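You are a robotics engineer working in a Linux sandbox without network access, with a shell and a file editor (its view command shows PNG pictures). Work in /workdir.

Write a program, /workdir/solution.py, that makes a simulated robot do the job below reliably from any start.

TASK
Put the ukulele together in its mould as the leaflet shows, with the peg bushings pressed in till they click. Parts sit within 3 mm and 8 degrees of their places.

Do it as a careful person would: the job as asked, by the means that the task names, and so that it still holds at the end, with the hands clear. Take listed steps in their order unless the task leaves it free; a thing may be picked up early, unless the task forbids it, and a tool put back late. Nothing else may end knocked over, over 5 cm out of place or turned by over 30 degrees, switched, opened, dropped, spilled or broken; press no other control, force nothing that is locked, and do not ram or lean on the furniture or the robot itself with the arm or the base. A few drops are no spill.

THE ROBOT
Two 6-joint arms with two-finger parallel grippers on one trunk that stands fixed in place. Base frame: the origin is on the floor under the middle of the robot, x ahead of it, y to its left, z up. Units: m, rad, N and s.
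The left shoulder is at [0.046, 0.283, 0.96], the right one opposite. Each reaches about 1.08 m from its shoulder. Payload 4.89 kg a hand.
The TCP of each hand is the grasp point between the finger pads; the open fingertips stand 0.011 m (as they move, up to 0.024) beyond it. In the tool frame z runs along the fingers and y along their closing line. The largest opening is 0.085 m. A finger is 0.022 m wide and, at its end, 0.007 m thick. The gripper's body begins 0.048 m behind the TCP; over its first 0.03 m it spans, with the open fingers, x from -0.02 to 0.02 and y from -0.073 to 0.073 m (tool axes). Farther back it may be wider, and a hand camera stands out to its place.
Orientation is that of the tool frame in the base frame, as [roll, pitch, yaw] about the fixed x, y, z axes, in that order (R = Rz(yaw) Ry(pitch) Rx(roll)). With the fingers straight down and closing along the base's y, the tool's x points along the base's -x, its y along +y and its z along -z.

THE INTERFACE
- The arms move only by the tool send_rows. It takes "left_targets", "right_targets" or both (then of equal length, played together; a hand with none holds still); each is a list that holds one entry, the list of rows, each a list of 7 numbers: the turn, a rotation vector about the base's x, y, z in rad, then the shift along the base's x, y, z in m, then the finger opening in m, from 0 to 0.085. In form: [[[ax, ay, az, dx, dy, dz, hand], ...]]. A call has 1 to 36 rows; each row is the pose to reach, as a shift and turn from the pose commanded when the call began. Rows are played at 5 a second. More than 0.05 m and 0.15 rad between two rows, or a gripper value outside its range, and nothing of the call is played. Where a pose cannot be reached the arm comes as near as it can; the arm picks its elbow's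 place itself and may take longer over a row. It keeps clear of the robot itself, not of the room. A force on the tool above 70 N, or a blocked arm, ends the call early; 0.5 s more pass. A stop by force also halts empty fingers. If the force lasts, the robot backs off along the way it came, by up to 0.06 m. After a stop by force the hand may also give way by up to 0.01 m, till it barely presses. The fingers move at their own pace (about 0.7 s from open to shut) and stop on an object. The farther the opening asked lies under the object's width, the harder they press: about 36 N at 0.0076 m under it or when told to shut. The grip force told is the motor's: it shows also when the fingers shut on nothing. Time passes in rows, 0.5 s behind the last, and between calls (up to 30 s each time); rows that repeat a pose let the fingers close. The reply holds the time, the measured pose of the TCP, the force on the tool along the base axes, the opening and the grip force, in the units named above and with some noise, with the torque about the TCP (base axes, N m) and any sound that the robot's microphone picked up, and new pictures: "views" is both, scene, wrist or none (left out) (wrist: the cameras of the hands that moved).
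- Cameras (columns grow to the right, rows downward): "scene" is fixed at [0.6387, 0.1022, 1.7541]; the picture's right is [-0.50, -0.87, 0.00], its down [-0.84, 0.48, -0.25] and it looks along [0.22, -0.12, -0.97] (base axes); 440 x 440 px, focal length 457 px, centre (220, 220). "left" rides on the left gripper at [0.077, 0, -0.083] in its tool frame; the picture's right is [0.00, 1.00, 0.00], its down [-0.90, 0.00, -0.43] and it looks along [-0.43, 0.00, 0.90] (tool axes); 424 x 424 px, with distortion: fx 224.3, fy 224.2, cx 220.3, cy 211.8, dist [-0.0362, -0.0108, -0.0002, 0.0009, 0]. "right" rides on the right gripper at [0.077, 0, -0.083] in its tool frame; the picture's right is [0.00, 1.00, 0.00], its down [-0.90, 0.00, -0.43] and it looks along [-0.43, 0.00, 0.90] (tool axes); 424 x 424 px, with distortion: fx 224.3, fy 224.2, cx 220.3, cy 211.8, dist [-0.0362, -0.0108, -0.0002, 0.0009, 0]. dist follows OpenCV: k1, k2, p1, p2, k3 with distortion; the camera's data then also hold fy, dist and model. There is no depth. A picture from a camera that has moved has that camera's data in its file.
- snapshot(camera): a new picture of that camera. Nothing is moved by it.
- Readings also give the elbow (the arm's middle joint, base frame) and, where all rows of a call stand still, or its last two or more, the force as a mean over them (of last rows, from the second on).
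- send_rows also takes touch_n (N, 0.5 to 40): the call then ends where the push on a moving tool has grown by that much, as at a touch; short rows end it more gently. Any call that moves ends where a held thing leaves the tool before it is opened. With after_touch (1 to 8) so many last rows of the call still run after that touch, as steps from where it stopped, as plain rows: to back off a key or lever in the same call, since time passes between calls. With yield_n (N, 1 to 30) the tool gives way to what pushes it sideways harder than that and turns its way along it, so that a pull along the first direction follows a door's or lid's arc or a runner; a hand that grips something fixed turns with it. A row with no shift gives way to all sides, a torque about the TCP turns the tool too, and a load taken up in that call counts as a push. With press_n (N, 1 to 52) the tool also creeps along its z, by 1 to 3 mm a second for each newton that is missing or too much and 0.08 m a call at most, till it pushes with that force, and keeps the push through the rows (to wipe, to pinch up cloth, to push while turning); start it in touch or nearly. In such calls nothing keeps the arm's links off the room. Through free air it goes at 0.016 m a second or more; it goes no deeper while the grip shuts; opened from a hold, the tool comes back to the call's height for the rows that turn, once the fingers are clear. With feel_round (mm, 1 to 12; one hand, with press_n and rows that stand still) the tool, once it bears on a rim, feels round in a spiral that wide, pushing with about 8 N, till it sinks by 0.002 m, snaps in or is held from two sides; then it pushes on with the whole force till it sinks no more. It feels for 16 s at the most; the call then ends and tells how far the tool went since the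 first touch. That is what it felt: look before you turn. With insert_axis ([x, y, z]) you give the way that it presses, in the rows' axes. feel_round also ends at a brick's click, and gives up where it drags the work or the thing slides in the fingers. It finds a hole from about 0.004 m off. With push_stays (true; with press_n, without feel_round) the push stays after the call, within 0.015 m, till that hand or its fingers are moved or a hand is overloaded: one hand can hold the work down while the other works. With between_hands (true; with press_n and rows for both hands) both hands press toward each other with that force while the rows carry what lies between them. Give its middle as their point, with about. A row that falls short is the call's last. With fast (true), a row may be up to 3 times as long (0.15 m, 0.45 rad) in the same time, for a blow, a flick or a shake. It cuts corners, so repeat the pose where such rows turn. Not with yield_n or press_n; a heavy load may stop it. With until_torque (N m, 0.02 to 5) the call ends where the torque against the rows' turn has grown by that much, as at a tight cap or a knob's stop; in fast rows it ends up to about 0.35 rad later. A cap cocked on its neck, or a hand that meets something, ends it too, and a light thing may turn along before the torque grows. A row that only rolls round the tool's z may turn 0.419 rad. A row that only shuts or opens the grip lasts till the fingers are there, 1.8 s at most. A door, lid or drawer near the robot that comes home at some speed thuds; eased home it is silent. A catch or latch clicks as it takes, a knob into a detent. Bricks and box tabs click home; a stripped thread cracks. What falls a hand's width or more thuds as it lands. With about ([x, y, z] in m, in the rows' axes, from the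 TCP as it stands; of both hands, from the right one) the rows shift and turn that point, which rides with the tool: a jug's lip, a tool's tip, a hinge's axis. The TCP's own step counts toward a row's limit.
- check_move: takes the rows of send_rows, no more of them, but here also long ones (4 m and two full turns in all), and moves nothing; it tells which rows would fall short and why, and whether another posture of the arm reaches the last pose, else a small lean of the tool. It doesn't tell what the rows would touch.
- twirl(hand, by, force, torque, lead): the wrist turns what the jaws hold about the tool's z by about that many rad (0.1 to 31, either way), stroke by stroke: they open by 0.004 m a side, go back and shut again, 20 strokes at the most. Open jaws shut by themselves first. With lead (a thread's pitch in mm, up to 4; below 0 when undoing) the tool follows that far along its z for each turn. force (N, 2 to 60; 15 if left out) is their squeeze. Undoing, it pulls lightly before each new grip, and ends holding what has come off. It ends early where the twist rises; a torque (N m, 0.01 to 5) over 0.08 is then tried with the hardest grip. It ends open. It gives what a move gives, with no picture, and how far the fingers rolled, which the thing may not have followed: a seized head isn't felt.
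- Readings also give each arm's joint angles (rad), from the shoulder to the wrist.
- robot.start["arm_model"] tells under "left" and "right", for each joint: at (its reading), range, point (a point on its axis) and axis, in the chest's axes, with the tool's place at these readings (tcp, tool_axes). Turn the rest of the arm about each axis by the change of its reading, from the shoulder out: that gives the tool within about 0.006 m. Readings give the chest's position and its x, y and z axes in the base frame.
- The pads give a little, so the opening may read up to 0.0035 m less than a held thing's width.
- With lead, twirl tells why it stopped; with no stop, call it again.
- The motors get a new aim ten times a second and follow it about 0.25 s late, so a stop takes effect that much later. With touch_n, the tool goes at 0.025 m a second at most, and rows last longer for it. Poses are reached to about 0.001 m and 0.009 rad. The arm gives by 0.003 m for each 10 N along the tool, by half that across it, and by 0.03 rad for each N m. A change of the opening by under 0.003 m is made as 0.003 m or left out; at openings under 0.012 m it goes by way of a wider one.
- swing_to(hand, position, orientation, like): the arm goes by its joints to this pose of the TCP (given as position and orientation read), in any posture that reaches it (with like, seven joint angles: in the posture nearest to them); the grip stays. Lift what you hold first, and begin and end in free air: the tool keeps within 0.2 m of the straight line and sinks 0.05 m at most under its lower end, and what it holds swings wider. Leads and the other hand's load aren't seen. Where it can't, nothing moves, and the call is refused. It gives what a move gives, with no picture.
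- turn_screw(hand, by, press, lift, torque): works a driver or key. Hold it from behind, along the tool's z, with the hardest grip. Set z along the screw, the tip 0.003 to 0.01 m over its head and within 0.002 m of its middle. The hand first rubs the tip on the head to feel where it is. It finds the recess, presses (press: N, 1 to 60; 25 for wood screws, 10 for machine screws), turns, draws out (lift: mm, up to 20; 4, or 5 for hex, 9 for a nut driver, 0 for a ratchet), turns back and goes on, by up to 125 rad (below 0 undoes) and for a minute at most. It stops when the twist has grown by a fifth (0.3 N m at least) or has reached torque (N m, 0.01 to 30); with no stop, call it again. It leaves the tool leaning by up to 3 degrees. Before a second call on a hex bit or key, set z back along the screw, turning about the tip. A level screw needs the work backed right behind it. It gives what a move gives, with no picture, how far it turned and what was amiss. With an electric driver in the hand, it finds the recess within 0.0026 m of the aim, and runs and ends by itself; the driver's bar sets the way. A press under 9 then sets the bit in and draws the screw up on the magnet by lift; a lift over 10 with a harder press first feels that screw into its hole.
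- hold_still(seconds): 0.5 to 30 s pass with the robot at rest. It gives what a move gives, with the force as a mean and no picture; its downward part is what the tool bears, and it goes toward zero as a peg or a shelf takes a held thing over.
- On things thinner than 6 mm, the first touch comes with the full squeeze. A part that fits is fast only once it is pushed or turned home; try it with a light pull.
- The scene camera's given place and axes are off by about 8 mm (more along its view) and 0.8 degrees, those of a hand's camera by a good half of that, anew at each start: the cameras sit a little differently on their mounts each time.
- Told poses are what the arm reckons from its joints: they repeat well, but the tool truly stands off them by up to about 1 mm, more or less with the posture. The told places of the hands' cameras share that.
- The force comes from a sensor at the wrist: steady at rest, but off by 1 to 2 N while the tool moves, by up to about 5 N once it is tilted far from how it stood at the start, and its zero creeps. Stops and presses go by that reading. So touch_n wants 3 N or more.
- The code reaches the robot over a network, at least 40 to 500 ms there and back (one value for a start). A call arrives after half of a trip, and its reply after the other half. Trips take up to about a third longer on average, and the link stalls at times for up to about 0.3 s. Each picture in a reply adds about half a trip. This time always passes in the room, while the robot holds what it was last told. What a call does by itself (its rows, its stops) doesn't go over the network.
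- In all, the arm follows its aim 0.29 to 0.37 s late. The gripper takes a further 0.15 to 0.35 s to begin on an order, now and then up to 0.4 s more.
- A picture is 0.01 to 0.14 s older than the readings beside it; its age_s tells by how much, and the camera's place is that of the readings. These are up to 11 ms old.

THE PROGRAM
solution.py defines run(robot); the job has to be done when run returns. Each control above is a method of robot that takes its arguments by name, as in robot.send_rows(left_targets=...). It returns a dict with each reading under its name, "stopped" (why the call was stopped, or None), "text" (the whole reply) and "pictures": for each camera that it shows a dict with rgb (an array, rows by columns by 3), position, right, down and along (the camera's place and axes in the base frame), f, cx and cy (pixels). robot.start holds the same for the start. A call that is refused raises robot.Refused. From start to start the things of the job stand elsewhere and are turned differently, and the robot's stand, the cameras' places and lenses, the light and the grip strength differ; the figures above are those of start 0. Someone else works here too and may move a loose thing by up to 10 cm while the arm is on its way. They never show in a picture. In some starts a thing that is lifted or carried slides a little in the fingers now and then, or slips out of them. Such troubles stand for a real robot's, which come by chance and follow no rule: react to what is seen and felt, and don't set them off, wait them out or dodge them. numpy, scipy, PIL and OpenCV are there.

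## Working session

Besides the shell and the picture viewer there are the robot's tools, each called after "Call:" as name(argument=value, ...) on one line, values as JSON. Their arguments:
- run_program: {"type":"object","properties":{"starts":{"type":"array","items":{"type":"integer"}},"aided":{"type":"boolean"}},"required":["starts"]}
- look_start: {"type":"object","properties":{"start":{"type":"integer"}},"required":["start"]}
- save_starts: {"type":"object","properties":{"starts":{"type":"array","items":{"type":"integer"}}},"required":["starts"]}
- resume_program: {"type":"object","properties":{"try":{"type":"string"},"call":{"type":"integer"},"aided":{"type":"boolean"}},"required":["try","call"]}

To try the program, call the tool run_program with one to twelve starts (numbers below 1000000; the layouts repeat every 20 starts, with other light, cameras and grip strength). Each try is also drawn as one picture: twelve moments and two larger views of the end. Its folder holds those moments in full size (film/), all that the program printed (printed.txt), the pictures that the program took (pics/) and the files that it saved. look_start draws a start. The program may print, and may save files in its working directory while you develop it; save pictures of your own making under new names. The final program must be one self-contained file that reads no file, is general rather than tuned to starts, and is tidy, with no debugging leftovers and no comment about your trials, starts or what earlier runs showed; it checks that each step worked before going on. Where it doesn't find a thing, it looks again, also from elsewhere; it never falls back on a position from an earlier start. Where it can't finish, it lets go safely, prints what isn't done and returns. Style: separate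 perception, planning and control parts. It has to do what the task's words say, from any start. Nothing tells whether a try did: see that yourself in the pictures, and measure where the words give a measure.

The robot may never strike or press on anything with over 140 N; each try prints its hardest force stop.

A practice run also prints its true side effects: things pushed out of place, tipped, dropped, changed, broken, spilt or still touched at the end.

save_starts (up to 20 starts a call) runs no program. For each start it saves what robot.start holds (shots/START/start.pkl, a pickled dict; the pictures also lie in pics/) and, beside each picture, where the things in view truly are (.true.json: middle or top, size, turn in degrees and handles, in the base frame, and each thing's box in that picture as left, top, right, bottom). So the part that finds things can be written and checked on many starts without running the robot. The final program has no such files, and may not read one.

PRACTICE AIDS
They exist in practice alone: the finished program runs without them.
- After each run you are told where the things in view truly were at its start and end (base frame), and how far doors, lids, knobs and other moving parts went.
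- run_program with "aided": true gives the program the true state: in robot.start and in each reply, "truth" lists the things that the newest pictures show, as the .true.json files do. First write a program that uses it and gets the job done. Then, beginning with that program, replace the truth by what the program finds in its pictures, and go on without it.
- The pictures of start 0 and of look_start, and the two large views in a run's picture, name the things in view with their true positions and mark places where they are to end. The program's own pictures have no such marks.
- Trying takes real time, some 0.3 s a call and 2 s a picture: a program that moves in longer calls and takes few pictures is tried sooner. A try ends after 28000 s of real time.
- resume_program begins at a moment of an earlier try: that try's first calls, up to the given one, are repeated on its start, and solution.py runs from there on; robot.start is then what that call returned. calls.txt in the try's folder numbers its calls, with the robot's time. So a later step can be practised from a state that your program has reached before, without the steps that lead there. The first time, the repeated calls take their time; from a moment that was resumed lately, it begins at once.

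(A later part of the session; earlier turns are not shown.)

View /workdir/v/a.png

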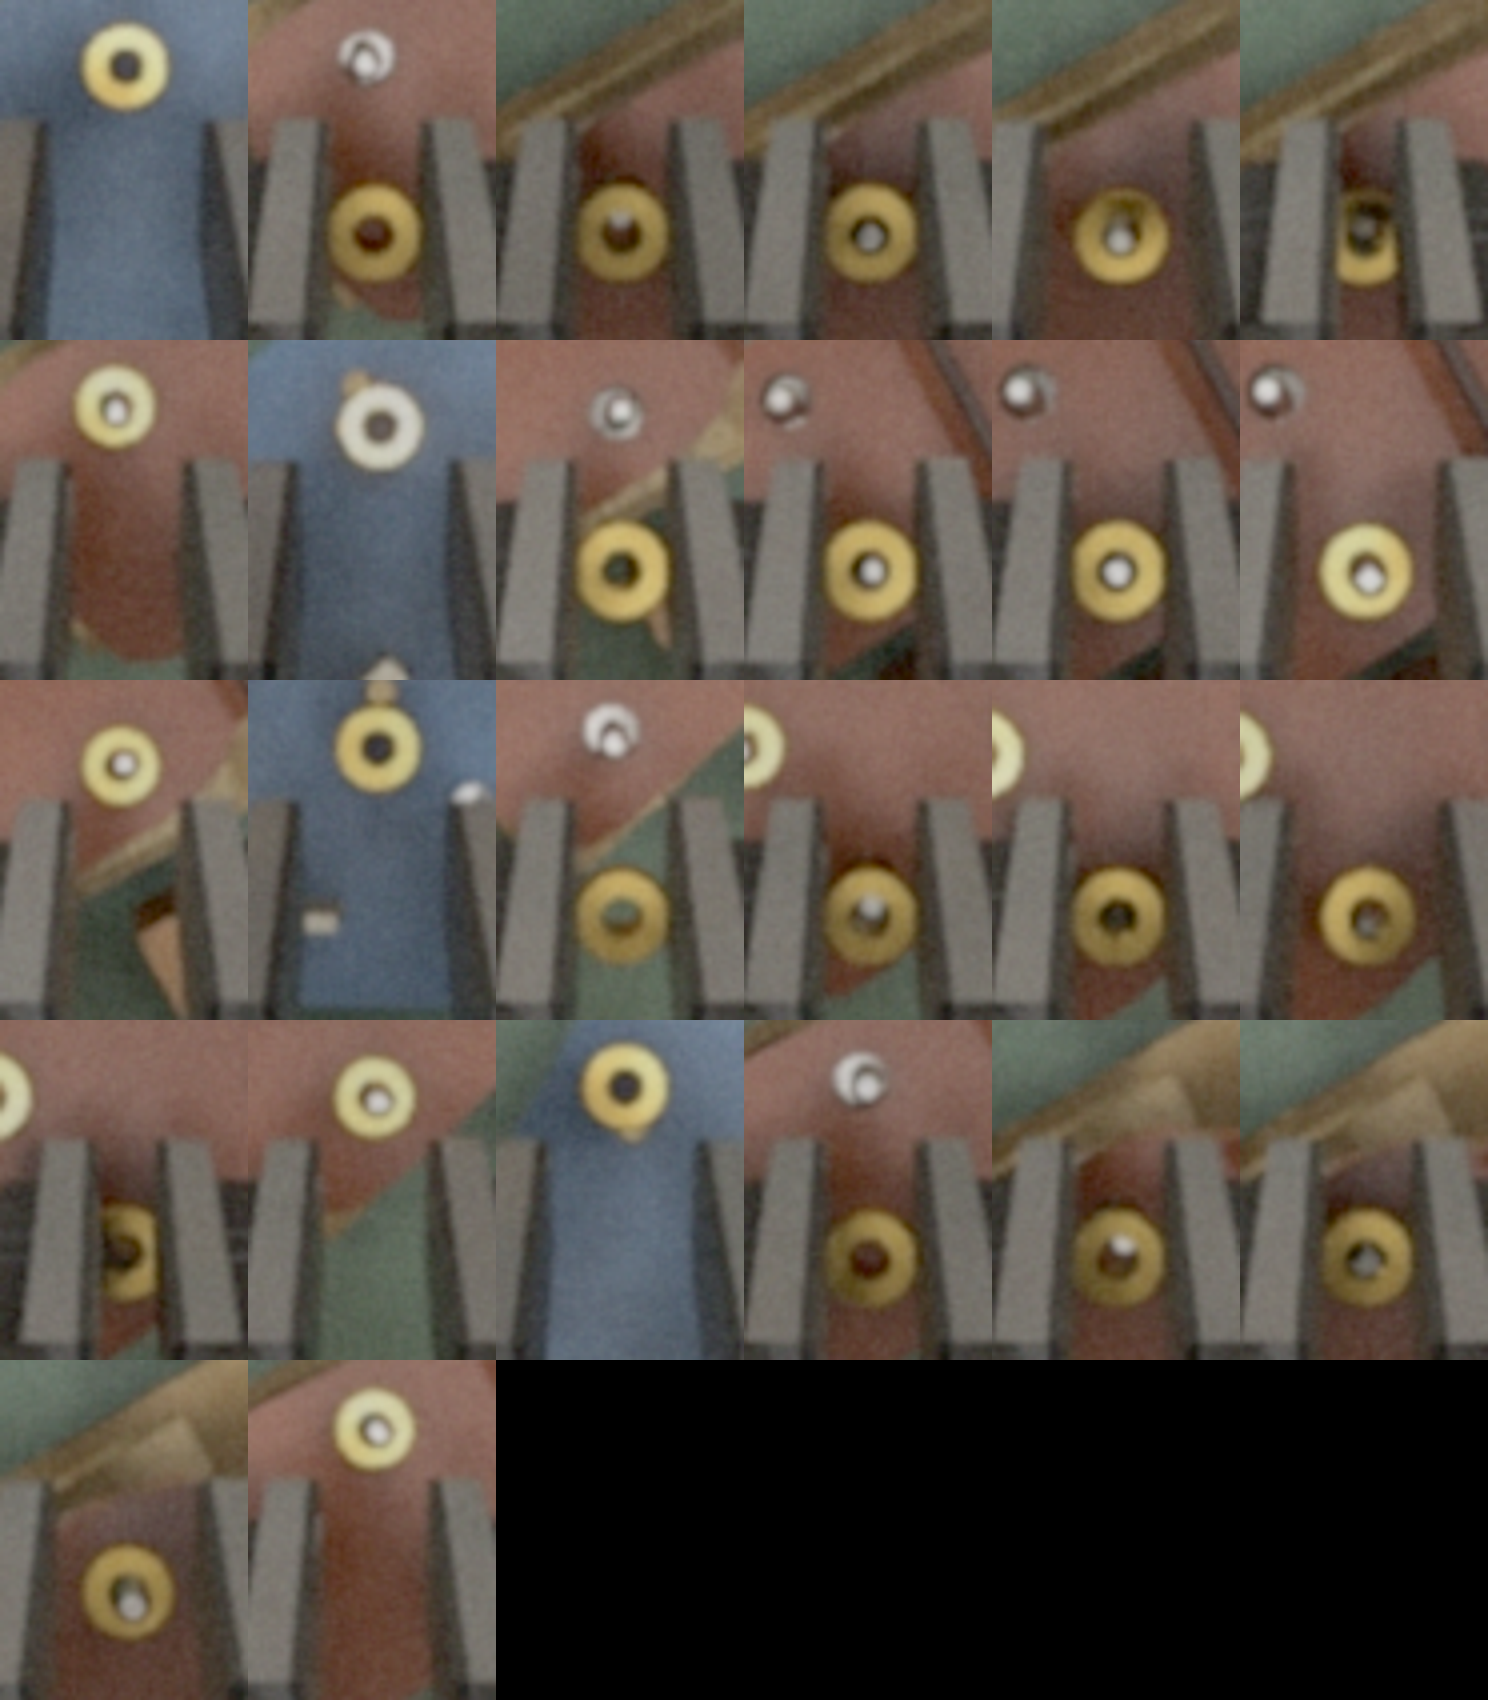

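```bash
cd /workdir; wc -l dev/src/*.py; cat dev/build.sh
```

```text
   87 dev/src/a_base.py
  169 dev/src/c_edges.py
   46 dev/src/d_hand.py
  244 dev/src/e_kit.py
  158 dev/src/f_picture.py
  124 dev/src/g_search.py
  158 dev/src/h_bench.py
   98 dev/src/m_kinematics.py
   70 dev/src/n_relief.py
  138 dev/src/o_grips.py
  128 dev/src/s_arm.py
  201 dev/src/t_job.py
 1621 total
#!/bin/bash
# build.sh [experiment.py] : concatenates src into solution.py; an experiment file replaces run()
cd /workdir/dev; if [ -n "$1" ]; then cat src/*.py rec.py "$@"; else cat src/*.py; fi > ../solution.py; python -m py_compile ../solution.py && rm -rf ../__pycache__; wc -l ../solution.py
```

```bash
cd /workdir/dev; cat src/a_base.py src/d_hand.py src/e_kit.py
```

```text
"""Assembles the soprano ukulele in its mould, in the order of the leaflet.

The file has five parts: geometry, the kit's drawings, perception, planning and control.
Lengths are in metres and angles in radians, except in the drawings, which are in millimetres.
"""
from copy import copy
from dataclasses import dataclass, field
from functools import lru_cache

import cv2
import numpy as np
from scipy.interpolate import CubicSpline
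from scipy.spatial import ConvexHull
from scipy.spatial.transform import Rotation

# ======================================================================================
# Geometry
# ======================================================================================

MM = 1e-3
DEG = np.pi / 180
X, Y, Z = np.eye(3)


def unit(v):
    v = np.asarray(v, float)
    return v / np.maximum(np.linalg.norm(v, axis=-1, keepdims=True), 1e-12)


def turn(vector):
    """The rotation matrix of a rotation vector."""
    return Rotation.from_rotvec(np.asarray(vector, float)).as_matrix()


def turn_vector(matrix):
    return Rotation.from_matrix(matrix).as_rotvec()


def wrap(angle, period=2 * np.pi):
    return (angle + period / 2) % period - period / 2


def heading(angle):
    return np.array([np.cos(angle), np.sin(angle), 0.0])


def bearing(vector):
    return float(np.arctan2(vector[1], vector[0]))


class Pose:
    """A rigid placement: position p and rotation matrix R."""

    def __init__(self, p=(0, 0, 0), R=None):
        self.p = np.array(p, float)
        self.R = np.eye(3) if R is None else np.array(R, float)

    @staticmethod
    def level(p, yaw):
        return Pose(p, turn(Z * yaw))

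    def __matmul__(self, other):
        return Pose(self.p + self.R @ other.p, self.R @ other.R)

    def __call__(self, points):
        return np.asarray(points) @ self.R.T + self.p

    @property
    def inv(self):
        return Pose(-self.p @ self.R, self.R.T)

    @property
    def yaw(self):
        return bearing(self.R[:, 0])

    @property
    def tilt(self):
        return float(np.arccos(np.clip(self.R[2, 2], -1, 1)))

    def shifted(self, step):
        return Pose(self.p + step, self.R)

    def nudged(self, twist):
        """This pose shifted along and turned about its own axes."""
        return self @ Pose(twist[:3], turn(twist[3:]))




# The gripper, in its tool frame.
CAMERA_MOUNT = Pose([0.0769, 0, -0.0834], [[0, -0.9026, -0.4305], [1, 0, 0], [0, -0.4305, 0.9026]])
WIDEST = 0.085
FINGER_WIDTH = 0.022


def fingertip(opening):
    """How far the fingertips stand beyond the TCP; they swing forward as they close."""
    return np.sqrt(0.0575 ** 2 - (0.037 - (WIDEST - opening) / 2) ** 2) - 0.033


def hand_pieces(opening):
    """The gripper as convex pieces: fingers, their links, the body and the camera."""
    y, tip = opening / 2 / MM, fingertip(opening) / MM
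    sections = [
        (11, [(y, tip), (y + 7, tip), (y + 7, tip - 38), (y, tip - 38)]),
        (8, [(y + 7, tip - 4), (y + 13, tip - 8), (y + 16, tip - 38), (y + 2, tip - 38)]),
        (14, [(y + 2, tip - 36), (y + 14, tip - 36), (y + 31, tip - 48), (y + 31, tip - 57), (y + 2, tip - 52)]),
        (20, [(y + 1, tip - 42), (y + 8, tip - 38), (y + 15, tip - 45), (21, -78), (6, -74)]),
        (14, [(y + 20, tip - 47), (y + 31, tip - 48), (58 + y / 4, -62 - y / 2), (58 + y / 4, -95), (28, -90)]),
    ]
    pieces = [np.array([(x, side * a, b) for x in (-half, half) for a, b in corners]) * MM
              for half, corners in sections for side in (-1, 1)]
    return pieces + [block(0, 0, 62, 32, -80, -58), turned((76, -63), (76, -190))]


CAMERA_HOUSING = block(70, 0, 64, 56, -135, -70)


def finger_edges(opening):
    """The edges of the fingers that show in the hand's own camera."""
    y, tip = opening / 2 / MM, fingertip(opening) / MM
    lines = []
    for side in (-1, 1):
        for a, b, outward, tint, count in [
                ((-11, 0.08, -7), (-11, 0.08, -30), -X, DARKER, 8),
                ((-5, -0.12, -0.38), (4, -0.12, -0.38), Z, DARKER, 5),
                ((11, 1.43, -8), (11, 1.43, -33), -Y, LIGHTER, 8),
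                ((11, 6.64, -18), (11, 6.64, -33), Y, LIGHTER, 8),
                ((11, 2.5, -37.5), (11, 5.8, -37.5), -Z, LIGHTER, 4)]:
            mirror = np.array([1, side, 1])
            lines.append(line(np.add(a, (0, y, tip)) * mirror, np.add(b, (0, y, tip)) * mirror,
                              outward * mirror, tint, count))
    return Shape(*lines)


@dataclass(eq=False)
class Pinch:
    """Where a part may be held (mm). Without a closing line it is round and any will do.

    'depth' is how far below the point the fingers reach, 'gap' how much wider they come.
    """
    point: tuple
    closing: np.ndarray | None
    width: float
    depth: float
    gap: float = 9.0


@dataclass(eq=False)
class Kind:
    """The drawing of a part, with its underside at z = 0.

    'rests' are the heights (mm) above the bench at which it may stand, 'pocket' is how deep it
    stands in the tray, 'turns' the number of ways round that it fits (0: any) and 'grain' the
    mesh (mm) on which it is searched. 'slant' is how far (degrees) it may lie from level.
    """
    name: str
    shape: Shape
    pieces: list
    pinches: list = field(default_factory=list)
    rests: tuple = (0,)
    pocket: float = 0.0
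    turns: int = 1
    grain: float = 3.0
    slant: float = 0.1
    in_hand: Shape | None = None

    def __post_init__(self):
        self.corners = np.concatenate(self.pieces)
        self.middle = (self.corners.min(0) + self.corners.max(0)) / 2
        self.radius = np.linalg.norm(self.corners - self.middle, axis=1).max()


def mirrored(points):
    return np.r_[points, np.asarray(points)[::-1] * (1, -1)]


# The mould, the body, the soundboard and the neck share their x and y: x runs from the neck
# joint toward the tail.
WAIST = np.array([(0.55, 0), (0.71, 15), (1.87, 31.88), (4.93, 42.54), (12.63, 53.31), (25.27, 61.23),
                  (42, 64.15), (59.9, 61.59), (77.88, 55.55), (94.01, 52.26), (110.41, 55.45),
                  (130.38, 66.26), (152.04, 77.89), (178, 82.15), (202.09, 77.72), (220.28, 65.27),
                  (232.86, 46.37), (239.81, 22.25), (240.28, 0)]) * (1, -1)
HEAD = np.array([(-289.14, 0), (-285.5, 10.18), (-281.48, 20), (-276.96, 25.92), (-266, 28.06),
                 (-240, 27.83), (-217.96, 26.29), (-209.62, 24.26), (-204.59, 20)]) * (1, -1)
PEG_PLACES = [(x, y) for x in (-260.8, -223.85) for y in (15, -15)]
NOTCHES = [(42.88, 61), (178.81, 79)]
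PIN_ROW = (21, 7, -7, -21)
BOARD, NEST, REST, RIM = 12, 37.1, 51.7, 64.3
NECK_TOP, HEAD_TOP, BRIDGE_TOP = 52.1, 49.25, 8.5


def draw_mould():
    side, lining, inner = curve(WAIST, 3.0), curve(WAIST, 2.0), curve(WAIST, 7.5)
    outlines = [box(x, y, 16.5, 7.05, NEST, DARKER) for x, y in PEG_PLACES]
    outlines += [
        box(-242.33, 0, 77.2, 60.5, NEST, LIGHTER, pitch=5, margin=4),
        Outline([(23.5, -45), (23.5, 45)], RIM, LIGHTER, closed=False, pitch=4),
        Outline([(227.5, 35), (227.5, -35)], RIM, LIGHTER, closed=False, pitch=4),
        *both_sides([(12.7, 0), (12.7, -9.7), (0, -7)], RIM, LIGHTER, pitch=1.5, margin=1.5)]
    for stretch in (lining[4:21], lining[25:60], lining[64:]):
        outlines += both_sides(stretch, RIM, LIGHTER, pitch=99)
    for x, y in NOTCHES:
        for cheek in ([(x - 3.75, -y), (x - 3.75, 4 - y)], [(x + 3.75, 4 - y), (x + 3.75, -y)]):
            outlines += both_sides(cheek, RIM, LIGHTER, pitch=1, margin=0.5)
    pieces = [block(-158, 0, 274, 71, 0, BOARD),
              prism(mirrored([(-21, -35), (-13, -84), (128, -94), (257, -94)]), 0, BOARD),
              block(-242.33, 0, 77.2, 60.5, BOARD, NEST), block(-159, 0, 24, 32, BOARD, REST),
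              prism(mirrored(side[side[:, 0] < 24]), BOARD, RIM),
              prism(mirrored(side[side[:, 0] > 227]), BOARD, RIM)]
    for y in (-1, 1):
        pieces += [prism(np.r_[side[k:k + 5], inner[k:k + 5]] * (1, y), BOARD, RIM) for k in range(16, 80, 4)]
        pieces += [turned((7, BOARD), (7, 74), x=x, y=y * out) for x, out in ((11.5, 58), (95, 56.5), (221, 72))]
    return Kind("mould", Shape(*outlines), pieces)


def draw_base_board():
    """What shows of the mould beside the neck."""
    return Shape(*both_sides([(-195, -35.2), (-23, -35.2)], BOARD, PALER, facing="none", pitch=4),
                 *both_sides([(-20.5, -40), (-14, -80)], BOARD, PALER, facing="none"),
                 *both_sides([(-11, -84.2), (20, -84.2)], BOARD, PALER, facing="none", pitch=3))


def draw_hollow():
    """The open body as it shows from afar: red inside its pale lining."""
    inner = curve(WAIST, 7.5, 36)
    inner = mirrored(inner[(inner[:, 0] > 23.5) & (inner[:, 0] < 228)])
    return Kind("body", Shape(Outline(inner, RIM, REDDER, pitch=9)), [prism(inner, 0, RIM)], grain=4)


def draw_soundboard():
    side = curve(WAIST)
    shape = Shape(ring(82.8, 0, 43.3, 2.5, DARKER, count=40),
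                  *[ring(164.3, y, 4.8, 2.5, DARKER, count=10) for y in PIN_ROW],
                  *both_sides(side[3:], 2.5, LIGHTER, pitch=99, facing="none"),
                  *both_sides([(13.4, 0), (13.4, -10.56), (0, -7.75)], 2.5, LIGHTER, pitch=2, margin=1.5, facing="none"))
    pieces = [prism(mirrored(bout[::3]), 0, 2.5) for bout in (side[side[:, 0] < 100], side[side[:, 0] > 90])]
    pinches = []
    for outer in mirrored(side[8:12]):
        closing = unit(np.array([82.8, 0]) - outer)
        width = np.linalg.norm(np.array([82.8, 0]) - outer) - 21
        pinches.append(Pinch((*(outer + closing * width / 2), 1.25), np.r_[closing, 0], width, 8, 12))
    return Kind("soundboard", shape, pieces, pinches, rests=(12, 0))


def draw_neck():
    head = curve(HEAD, count=30)
    shape = Shape(*[ring(x, y, 8.3, HEAD_TOP, DARKER) for x, y in PEG_PLACES],
                  *[ring(x, 0, 3.0, NECK_TOP + 2, LIGHTER, count=10) for x in (-14.82, -170.76)],
                  *both_sides([(-190, -18.06), (0, -22.54), (0, -6), (12.07, -8.5), (12.07, 0)], NECK_TOP, REDDER,
                              facing="none", pitch=3),
                  *both_sides(head, HEAD_TOP, REDDER, facing="none", pitch=99))
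    pieces = [prism(mirrored(head[::3]), 37, HEAD_TOP), block(-197.3, 0, 3.6, 35, NECK_TOP, NECK_TOP + 3),
              prism(mirrored([(-205, -18), (0, -22.54)]), 32, NECK_TOP),
              block(-20, 0, 40, 43, 0, NECK_TOP), block(6, 0, 12, 17, 0, NECK_TOP)]
    return Kind("neck", shape, pieces, [Pinch((x, 0, NECK_TOP - 6), Y, 45 + x * 0.047, 10, 14) for x in (-115, -100)],
                slant=0.4)


def draw_fretboard():
    corners = mirrored([(-114.5, -17.96), (114.5, -23.51)])
    shape = Shape(Outline(corners, 4.7, REDDER, facing="none", pitch=4),
                  *[ring(x, 0, 4.6, 4.7, LIGHTER, count=10) for x in (-35.67, -6.63, 31.15, 81.22)],
                  *[ring(x, 0, 3.5, 4.7, DARKER, count=8) for x in (-95.3, 60.68)])
    pinches = [Pinch((x, 0, 3), Y, 41.5 + x * 0.048, 3.2, 12) for x in (0, -20, 20)]
    return Kind("fretboard", shape, [prism(corners, 0, 5)], pinches, rests=(12, 0), grain=2)


def draw_bridge():
    body = block(0, 0, 24, 70, 0, BRIDGE_TOP)
    shape = Shape(Silhouette([body], REDDER, 2.5), box(-6, 0, 3.53, 50.7, BRIDGE_TOP, DARKER, pitch=3),
                  *[ring(5.55, y, 5.1, BRIDGE_TOP, DARKER - REDDER, count=10) for y in PIN_ROW],
                  *[ring(0, y, 3.5, BRIDGE_TOP, DARKER - REDDER, count=8) for y in (-30, 30)])
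    pinches = [Pinch((0, 0, 5.5), X, 24, 4.2), Pinch((0, 0, 5.5), Y, 70, 4.2)]
    return Kind("bridge", shape, [body], pinches, rests=(0, 14), grain=1.5)


def draw_bar(name, width, length, height, pinches, **more):
    body = block(0, 0, width, length, 0, height)
    return Kind(name, Shape(Silhouette([body], PALER, min(2.5, width / 2.5))), [body], pinches, turns=2, **more)


def draw_brace(name, length):
    pinches = [Pinch((0, y, 8), X, 7, 6.3) for y in (0, -20, 20, -40, 40)]
    return draw_bar(name, 7, length, 11.7, pinches, rests=(8, 4, 0), grain=2, slant=4)


def draw_peg():
    pieces = [block(0, 0, 16, 6.4, 0, 11.6), turned((13.1, 11.6), (13.1, 26.2)), turned((5, 26.2), (5, 49.7))]
    shape = Shape(Silhouette(pieces[1:], EITHER), ring(0, 0, 13.1, 26.2, WARMER), ring(0, 0, 3, 49.7, LIGHTER, count=8))
    in_hand = Shape(ring(0, 0, 13.1, 26.2, EITHER, count=24), ring(0, 0, 3.6, 49.7, LIGHTER, count=10))
    return Kind("tuning peg", shape, pieces, [Pinch((0, 0, 20), None, 13.1, 7)], rests=(5, 0), pocket=9, turns=2,
                grain=1.2, in_hand=in_hand)


def draw_bushing():
    pieces = [turned((7.8, 0), (7.8, 6.8)), turned((12.4, 6.8), (12.4, 9.7))]
    shape = Shape(Silhouette(pieces, PALER), ring(0, 0, 5.6, 9.7, DARKER, count=12))
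    return Kind("peg bushing", shape, pieces, [Pinch((0, 0, 8.2), None, 12.4, 3.5, 7)], rests=(14, 0), turns=0, grain=1.2)


def draw_pin():
    egg = [(7.8 * np.sqrt(1 - t * t), 25.5 + 5.5 * t) for t in (-0.85, -0.7, -0.4, 0, 0.4, 0.7, 0.88)]
    pieces = [turned((4.2, 0), (4.5, 21)), turned(*egg)]
    shape = Shape(Silhouette(pieces, DARKER), ring(0, 0, 2.8, 30.3, LIGHTER, count=8))
    return Kind("bridge pin", shape, pieces, [Pinch((0, 0, 25.5), None, 7.8, 5)], rests=(4,), pocket=10, turns=0, grain=1.0)


def draw_tray():
    posts = [(x, 18) for x in (38, 74, 110, 146)]
    shape = Shape(box(0, 0, 341, 68, 14, np.array([0, -1.0, 1.0]), pitch=8, facing="none"),
                  *[ring(x, y, 4.5, 20, WARMER, count=8) for x, y in posts])
    return Kind("tray", shape, [block(0, 0, 341, 68, 0, 14), *[turned((5, 14), (5, 21), x=x, y=y) for x, y in posts]], grain=2)


def draw_rack():
    shape = Shape(*[box(x, 0, 10, 56, 8, REDDER, pitch=3) for x in (-40, 40)], box(0, 0, 70, 18, 4, WARMER, pitch=4))
    return Kind("rack", shape, [block(-40, 0, 10, 56, 0, 8), block(40, 0, 10, 56, 0, 8), block(0, 0, 70, 18, 0, 4)],
                turns=2, grain=2)


MOULD, HOLLOW, TRAY, RACK = draw_mould(), draw_hollow(), draw_tray(), draw_rack()
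SOUNDBOARD, NECK, FRETBOARD, BRIDGE = draw_soundboard(), draw_neck(), draw_fretboard(), draw_bridge()
SHORT_BRACE, LONG_BRACE = draw_brace("short brace", 122), draw_brace("long brace", 158)
PEG, BUSHING, PIN = draw_peg(), draw_bushing(), draw_pin()
NUT = draw_bar("nut", 4.8, 35.5, 9.5, [Pinch((0, 0, 7.3), X, 4.8, 3)], rests=(11, 0), pocket=3, grain=1.2)
SADDLE = draw_bar("saddle", 3, 49.6, 11.3, [Pinch((0, 0, 8.8), X, 3, 3.6)], rests=(11, 0), pocket=3, grain=1.2)


@dataclass
class Press:
    """How a part is pushed home: at which height (mm) on its axis, with what opening and force."""
    height: float
    opening: float
    force: float
    clicks: bool = False


@dataclass(eq=False)
class Step:
    """One part's way into its host. All heights are in millimetres.

    The part meets its host at 'entry' above its seat, where its 'keys' have to be within
    'play' of their places. It may be let go 'early' above its seat, and hides up to 'sunk'.
    """
    kind: Kind
    host: Kind
    place: tuple
    entry: float
    keys: list
    play: float = 0.25
    early: float = 0.0
    sunk: float = 0.0
    press: Press | None = None
    landmarks: Shape | None = None

    @property
    def seat(self):
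        return Pose(np.array(self.place) * MM)


def leaflet():
    """The steps in the order of the leaflet."""
    steps = [Step(kind, MOULD, (x, 0, RIM - 11.7), 11.7, [(0, -y), (0, y)], sunk=11)
             for kind, (x, y) in zip((SHORT_BRACE, LONG_BRACE), NOTCHES)]
    steps += [Step(SOUNDBOARD, MOULD, (0, 0, RIM), 9.7, [(10, 0), (220, 0)], play=0.45, early=3.5)]
    steps += [Step(PEG, MOULD, (x, y, NEST - 10.1), 10.1, [(-7, 0), (7, 0)], sunk=10.1) for x, y in PEG_PLACES]
    steps += [Step(NECK, MOULD, (0, 0, RIM + 2.5 - NECK_TOP), NECK_TOP, [(6, 0)], play=0.3, landmarks=draw_base_board())]
    steps += [Step(BUSHING, NECK, (x, y, HEAD_TOP - 6.8), 19.6, [(0, 0)], early=3, sunk=6.8, press=Press(9.7, 8, 32, True))
              for x, y in PEG_PLACES]
    steps += [Step(FRETBOARD, NECK, (-75.5, 0, NECK_TOP), 4.5, [(-95, 0), (61, 0)], play=0.35, early=1),
              Step(BRIDGE, SOUNDBOARD, (158.75, 0, 2.5), 4.5, [(0, -30), (0, 30)]),
              Step(NUT, NECK, (-192.7, 0, NECK_TOP), 5, [(0, -15), (0, 15)], early=1.5, sunk=3),
              Step(SADDLE, BRIDGE, (-6, 0, BRIDGE_TOP - 5), 5, [(0, -24), (0, 24)], early=0.5, sunk=5)]
    steps += [Step(PIN, BRIDGE, (5.55, y, BRIDGE_TOP - 20.5), 20.5, [(0, 0)], early=11, sunk=20.5, press=Press(30.3, 0, 12))
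              for y in PIN_ROW]
    return steps
```

```bash
cd /workdir/dev; cat src/s_arm.py src/t_job.py
```

```text
# ======================================================================================
# Control
# ======================================================================================

GIVE = 0.27 * MM


class Trouble(Exception):
    """A step did not go as planned."""


class Arm:
    """One arm with its gripper and camera."""

    def __init__(self, robot, side):
        self.robot, self.side = robot, side
        self.offset = np.zeros(3)
        self.model = Kinematics(robot.start, side)
        self.read(robot.start)
        self.mount = self.told_mount = self.pose.inv @ told_pose(robot.start["pictures"][side])
        self.aim, self.asked = self.pose, min(self.opening, WIDEST)
        self.dice = np.random.default_rng(0)

    def correct(self, offset):
        """Adds the offset to all readings, so that both arms agree on where things are."""
        self.offset = self.offset + offset
        self.pose, self.aim = self.pose.shifted(offset), self.aim.shifted(offset)

    def read(self, reply):
        R = Rotation.from_euler("xyz", reply[f"{self.side}_orientation"]).as_matrix()
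        self.pose = Pose(reply[f"{self.side}_position"] + self.offset, R)
        self.opening = reply[f"{self.side}_gripper_width"]
        self.force = np.array(reply[f"{self.side}_force"])
        self.reply = reply

    def play(self, poses, **options):
        """Sends the poses as rows. Returns why the arm stopped early, or None."""
        for first in range(0, len(poses), 36):
            part = poses[first:first + 36]
            rows = [[*map(float, turn_vector(pose.R @ self.aim.R.T)), *map(float, pose.p - self.aim.p),
                     float(self.asked)] for pose in part]
            self.read(self.robot.send_rows(**{f"{self.side}_targets": [rows]}, **options))
            stopped = self.reply["stopped"]
            if stopped and "row's line" in stopped:
                way = unit(part[-1].p - self.aim.p)
                self.aim = self.aim.shifted(way * (way @ (self.pose.p - self.aim.p)))
            else:
                self.aim = self.pose if stopped or "press_n" in options else part[-1]
            if stopped:
                return stopped
        return None

    def straight(self, target, pace=0.03):
        swing = turn_vector(target.R @ self.aim.R.T)
        count = int(max(np.linalg.norm(target.p - self.aim.p) / pace, np.linalg.norm(swing) / 0.12)) + 1
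        return [Pose(self.aim.p + (target.p - self.aim.p) * part, turn(swing * part) @ self.aim.R)
                for part in np.arange(1, count + 1) / count]

    def move(self, poses, rest=1):
        stopped = self.play(poses + poses[-1:] * rest)
        if stopped:
            raise Trouble(stopped)
        if rest and np.linalg.norm(self.pose.p - self.aim.p) > 1.3 * MM:
            self.aim = Pose(self.pose.p, self.aim.R)

    def go(self, target, pace=0.03):
        self.move(self.straight(target, pace))

    def bulk(self, load=()):
        """Points on the hand, as wide as it is and as it will be, and on what it holds."""
        openings = {round(self.opening / MM), round(max(self.asked, self.opening * bool(len(load))) / MM)}
        return np.concatenate([*(part for opening in openings for part in hand_cloud(opening)),
                               np.reshape(load, (-1, 3))])

    def fly(self, target, relief, load=(), lift=0.0):
        """Goes to the target over everything, after a slow lift; 'load' is what the hand holds."""
        start = self.aim.shifted(Z * lift)
        self.move(self.straight(start, 0.007) * (lift > 0) + safe_route(self.model, relief, start, target, self.bulk(load)))

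    def settle(self, target, keys, play, along=None):
        """Brings the keys, points in the tool frame, within play of their places, seen from above.

        The motors stop anywhere within half a millimetre of their aim, so the arm steps aside
        and back till it stops well. With 'along', only the miss in that direction counts.
        """
        counted = np.diag([1.0, 1, 0]) if along is None else np.outer(along, along)
        lags = []
        for attempt in range(8):
            lags.append(self.pose.p - self.aim.p)
            misses = (self.pose(keys) - target(keys)) @ counted
            allowed = play * (1 + attempt / 8)
            if np.linalg.norm(misses, axis=1).max() < allowed:
                return
            if np.linalg.norm(misses - misses.mean(0), axis=1).max() > 0.55 * allowed:
                spin = -np.sign(self.model.posture(target)[5]) * self.dice.uniform(0.015, 0.03)
                self.move([Pose(target.p, turn(Z * spin) @ target.R), target], rest=0)
            else:
                lag = np.sum(lags, 0) / (len(lags) + 1)
                aim = Pose(target(keys).mean(0) - self.pose.R @ keys.mean(0) - lag, self.aim.R)
                aside = heading(self.dice.uniform(0, 2 * np.pi)) if along is None else along * self.dice.choice((-1, 1))
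                self.move([aim.shifted(aside * self.dice.uniform(1.5, 2.5) * MM), aim], rest=0)

    def feel(self, step, force=3.0, pace=0.004):
        """Moves by step till the tool meets something. Returns whether it did."""
        stopped = self.play(self.straight(self.aim.shifted(step), pace), touch_n=force)
        if stopped and "as much as was asked" not in stopped:
            raise Trouble(stopped)
        return bool(stopped)

    def feel_round(self, width_mm, force=8.0):
        """Searches for a hole from where the held part bears on its rim."""
        if not self.play([self.aim] * 2, press_n=force, feel_round=width_mm, insert_axis=[0, 0, -1]):
            self.aim = self.aim.shifted(-Z * self.force[2] * GIVE)
        if self.opening < MM:
            raise Trouble("the part has left the fingers")

    def fingers(self, opening):
        self.asked = float(np.clip(opening, 0, WIDEST))
        self.play([self.aim] * 2)

    def look(self):
        shot = self.robot.snapshot(camera=self.side)["pictures"][self.side]
        self.pose = told_pose(shot).shifted(self.offset) @ self.told_mount.inv
        picture = Picture(shot, None, self.pose, self.opening)
        picture.aim(self.mount)
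        return picture


class Lost(Trouble):
    """A part is not where it should be."""


@dataclass
class Hold:
    """A part in a hand."""
    arm: Arm
    thing: Thing
    grip: Grip

    @property
    def pose(self):
        return self.arm.pose @ self.grip.tool.inv

    @property
    def load(self):
        return self.grip.tool.inv(part_cloud(self.thing.kind))


SURVEY = {"left": [(-280, -190), (-270, 10), (-125, 60), (30, 0), (-70, -200)],
          "right": [(190, -190), (175, 10), (55, -10), (50, -215)]}


class Job:
    """The assembly, step by step."""

    def __init__(self, robot):
        self.robot = robot
        self.arms = {side: Arm(robot, side) for side in ("left", "right")}
        self.bench = self.working = self.hold = None

    # ---- getting about

    def airspace(self):
        """What a hand has to clear in passing; things that are not of the kit count as 6 cm high."""
        return Relief(self.bench.floor + 0.06, self.bench.pieces(without=self.hold and self.hold.thing))

    def park(self, arm):
        spot_below = np.r_[arm.model.base[:2] + (0.55, 0), self.bench.floor + 0.04]
        arm.fly(vantage(arm.model, spot_below, 0.3), self.airspace())

    def use(self, side):
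        """Clears the bench for this arm."""
        if self.working not in (None, side):
            self.park(self.arms[self.working])
        self.working = side
        return self.arms[side]

    def view(self, side, point, distance):
        arm = self.use(side)
        arm.fly(vantage(arm.model, point, distance), self.airspace())
        return arm.look()

    def survey(self):
        """Finds the mould, calibrates both hand cameras on it, and finds the parts."""
        scene = self.robot.start["pictures"]["scene"]
        self.bench = Bench(find_mould(Picture(scene, told_pose(scene)))[0])
        pictures = []
        for side, arm in self.arms.items():
            views = [self.view(side, self.bench.mould(np.array([u, v, 25]) * MM), 0.23) for u, v in SURVEY[side]]
            arm.mount, mould, _ = calibrate(views, self.bench.mould)
            if not pictures:
                self.bench = Bench(mould)
            arm.correct(self.bench.mould.p - mould.p)
            for picture in views:
                picture.tool = picture.tool.shifted(arm.offset)
                picture.aim(arm.mount)
            pictures += views
        self.bench.take_stock(pictures)

    # ---- taking a part

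    def look_closely(self, arm, thing, tool):
        """Measures a loose thing once more, from behind the pose that is to take it."""
        relief, pictures = Relief(self.bench.floor, self.bench.pieces()), []
        near = clear_of(relief, stepped_back(tool, 0.015), arm.bulk(), 0.01)
        if thing.kind.radius > 0.05:
            arm.fly(arm.model.in_reach(looking(thing.middle, 0.09 + thing.kind.radius, tool.R)), self.airspace())
            pictures.append(arm.look())
        arm.fly(near, self.airspace())
        pose = relocate(thing, pictures + [arm.look()], self.bench)
        if pose is None:
            raise Lost(f"the {thing.kind.name} has moved")
        thing.pose = pose

    def take(self, arm, thing, grip):
        """Takes a loose thing from above."""
        arm.asked = min(grip.width + grip.pinch.gap * MM, WIDEST)
        self.look_closely(arm, thing, thing.pose @ grip.tool)
        tool = thing.pose @ grip.tool
        over = Pose(np.r_[tool.p[:2], arm.aim.p[2]], tool.R)
        low = clear_of(Relief(self.bench.floor, self.bench.pieces()), tool, arm.bulk(), 5 * MM)
        arm.move(arm.straight(over, 0.015) + [over, low])
        if arm.feel(tool.p - arm.aim.p, force=4):
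            if arm.pose.p[2] > tool.p[2] + 1.5 * MM:
                raise Lost(f"the fingers met something at the {thing.kind.name}")
            arm.go(arm.aim.shifted(Z * 0.7 * MM))
        elif thing.kind.pocket:
            arm.settle(tool, grip.tool.inv(grip.point)[None], 0.25 * MM, along=tool.R[:, 1])
        arm.fingers(0)
        if not grip.width - min(3.5 * MM, grip.width / 2) < arm.opening < grip.width + 2.5 * MM:
            raise Lost(f"the fingers missed the {thing.kind.name}")
        self.hold = Hold(arm, thing, Grip(grip.pinch, pinched(grip, thing.pose.inv @ arm.pose)))

    # ---- putting it in

    def sight(self, step, host, seat):
        """Measures the held part and its host in one picture. Returns the seat."""
        arm, thing, grip = self.hold.arm, self.hold.thing, self.hold.grip
        picture = arm.look()
        pose = measure_held(picture, thing.kind, self.hold.pose, grip.point)
        if pose is None:
            raise Lost(f"the {thing.kind.name} is not in the fingers")
        self.hold.grip = Grip(grip.pinch, pose.inv @ arm.pose)
        picture.hide(pose, thing.kind.pieces)
        return self.find_seat(picture, step, host, seat, thing)

    def find_seat(self, picture, step, host, seat, thing):
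        level = seat.p[2] + step.sunk * MM
        others = [other for other in self.bench.things if other not in (host, thing)]
        cover(picture, others, level)
        shape = step.landmarks or (host.kind.shape if host.kind is MOULD else host.kind.shape.on_any_ground)
        return measure_host(picture, shape, host.pose, seat.p) @ host.pose.inv @ seat

    def insert(self, step, host, seat):
        """Carries the held part over its seat and lowers it in. Returns the seat."""
        arm, thing = self.hold.arm, self.hold.thing
        relief = Relief(self.bench.floor, self.bench.pieces(without=thing))
        keys = np.c_[np.array(step.keys) * MM, np.zeros(len(step.keys))]
        hover = (step.entry + 2.5) * MM
        for attempt in range(3):
            view = clear_of(relief, stepped_back(seat @ self.hold.grip.tool, hover), arm.bulk(self.hold.load), 5 * MM)
            if attempt:
                arm.go(arm.aim.shifted(Z * (view.p - arm.aim.p)), 0.008)
                arm.go(view, 0.015)
            else:
                arm.fly(view, self.airspace(), self.hold.load, lift=0.014)
            seat = self.sight(step, host, seat)
            over = (seat @ self.hold.grip.tool).shifted(Z * hover)
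            level = Pose(np.r_[over.p[:2], max(arm.aim.p[2], over.p[2])], over.R)
            arm.move(arm.straight(level, 0.015) + [over])
            arm.settle(over, self.hold.grip.tool.inv(keys), step.play * MM)
            arm.feel(-Z * (hover + 1.5 * MM), force=4, pace=0.002)
            for _ in range(2):
                if (self.hold.pose.p - seat.p)[2] > (step.early + 1.5) * MM:
                    arm.feel_round(1 + attempt)
            if (self.hold.pose.p - seat.p)[2] < (step.early + 1.5) * MM:
                return seat
        raise Trouble(f"the {thing.kind.name} does not go in")

    def release(self):
        arm = self.hold.arm
        arm.fingers(max(arm.opening + RELEASE_GAP, 0.012))
        self.hold = None

    def press(self, arm, step, seat):
        """Pushes the part home with the lowest edge of the fingertips."""
        press, R = step.press, arm.aim.R
        edge = np.array([-np.sign(R[2, 0]) * (FINGER_WIDTH / 2 - MM), 0, fingertip(press.opening * MM)])
        home = Pose(seat(Z * press.height * MM) - R @ edge, R)
        over = home.shifted(Z * (step.early + 4) * MM)
        arm.go(Pose(np.r_[arm.aim.p[:2], over.p[2] + 2 * MM], R))
        arm.asked = press.opening * MM
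        arm.move([over.shifted(Z * 2 * MM)] * 4 + [over])
        arm.feel(home.p - over.p - Z * (3 + 0.3 * press.force) * MM, force=press.force, pace=0.002)
        arm.go(over)

    def inspect(self, arm, step, host, seat, thing):
        """Looks whether the part sits in its seat."""
        relief = Relief(self.bench.floor, self.bench.pieces())
        above = clear_of(relief, arm.aim, arm.bulk(), 0.012)
        if step.kind.radius > 0.05:
            view = arm.model.in_reach(looking(thing.middle, 0.08 + step.kind.radius, above.R))
        else:
            view = stepped_back(above, 0)
        view = clear_of(relief, view, arm.bulk(), 0.012)
        arm.move(arm.straight(above, 0.015) + [above] + arm.model.route(above, view))
        picture = arm.look()
        cover(picture, [other for other in self.bench.things if other is not thing], seat(step.kind.corners)[:, 2].max())
        pose = measure_seated(picture, step, seat)
        picture.hide(seat, step.kind.pieces)
        seat = self.find_seat(picture, step, host, seat, thing)
        if pose is None or np.linalg.norm(pose(step.kind.corners) - seat(step.kind.corners), axis=1).max() > 2.5 * MM:
            raise Lost(f"the {step.kind.name} is not in its place")
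        thing.pose = pose

    def do(self, step):
        host, thing = self.bench.of_kind(step.host, True)[0], self.bench.of_kind(step.kind, False)[0]
        plan = Planner(self.bench, thing, step, host.pose).direct({side: arm.model for side, arm in self.arms.items()})
        side, grip, seat = plan
        arm = self.use(side)
        self.take(arm, thing, grip)
        seat = self.insert(step, host, seat)
        self.release()
        thing.pose, thing.seated = seat, True
        if step.press:
            self.press(arm, step, seat)
        self.inspect(arm, step, host, seat, thing)
```

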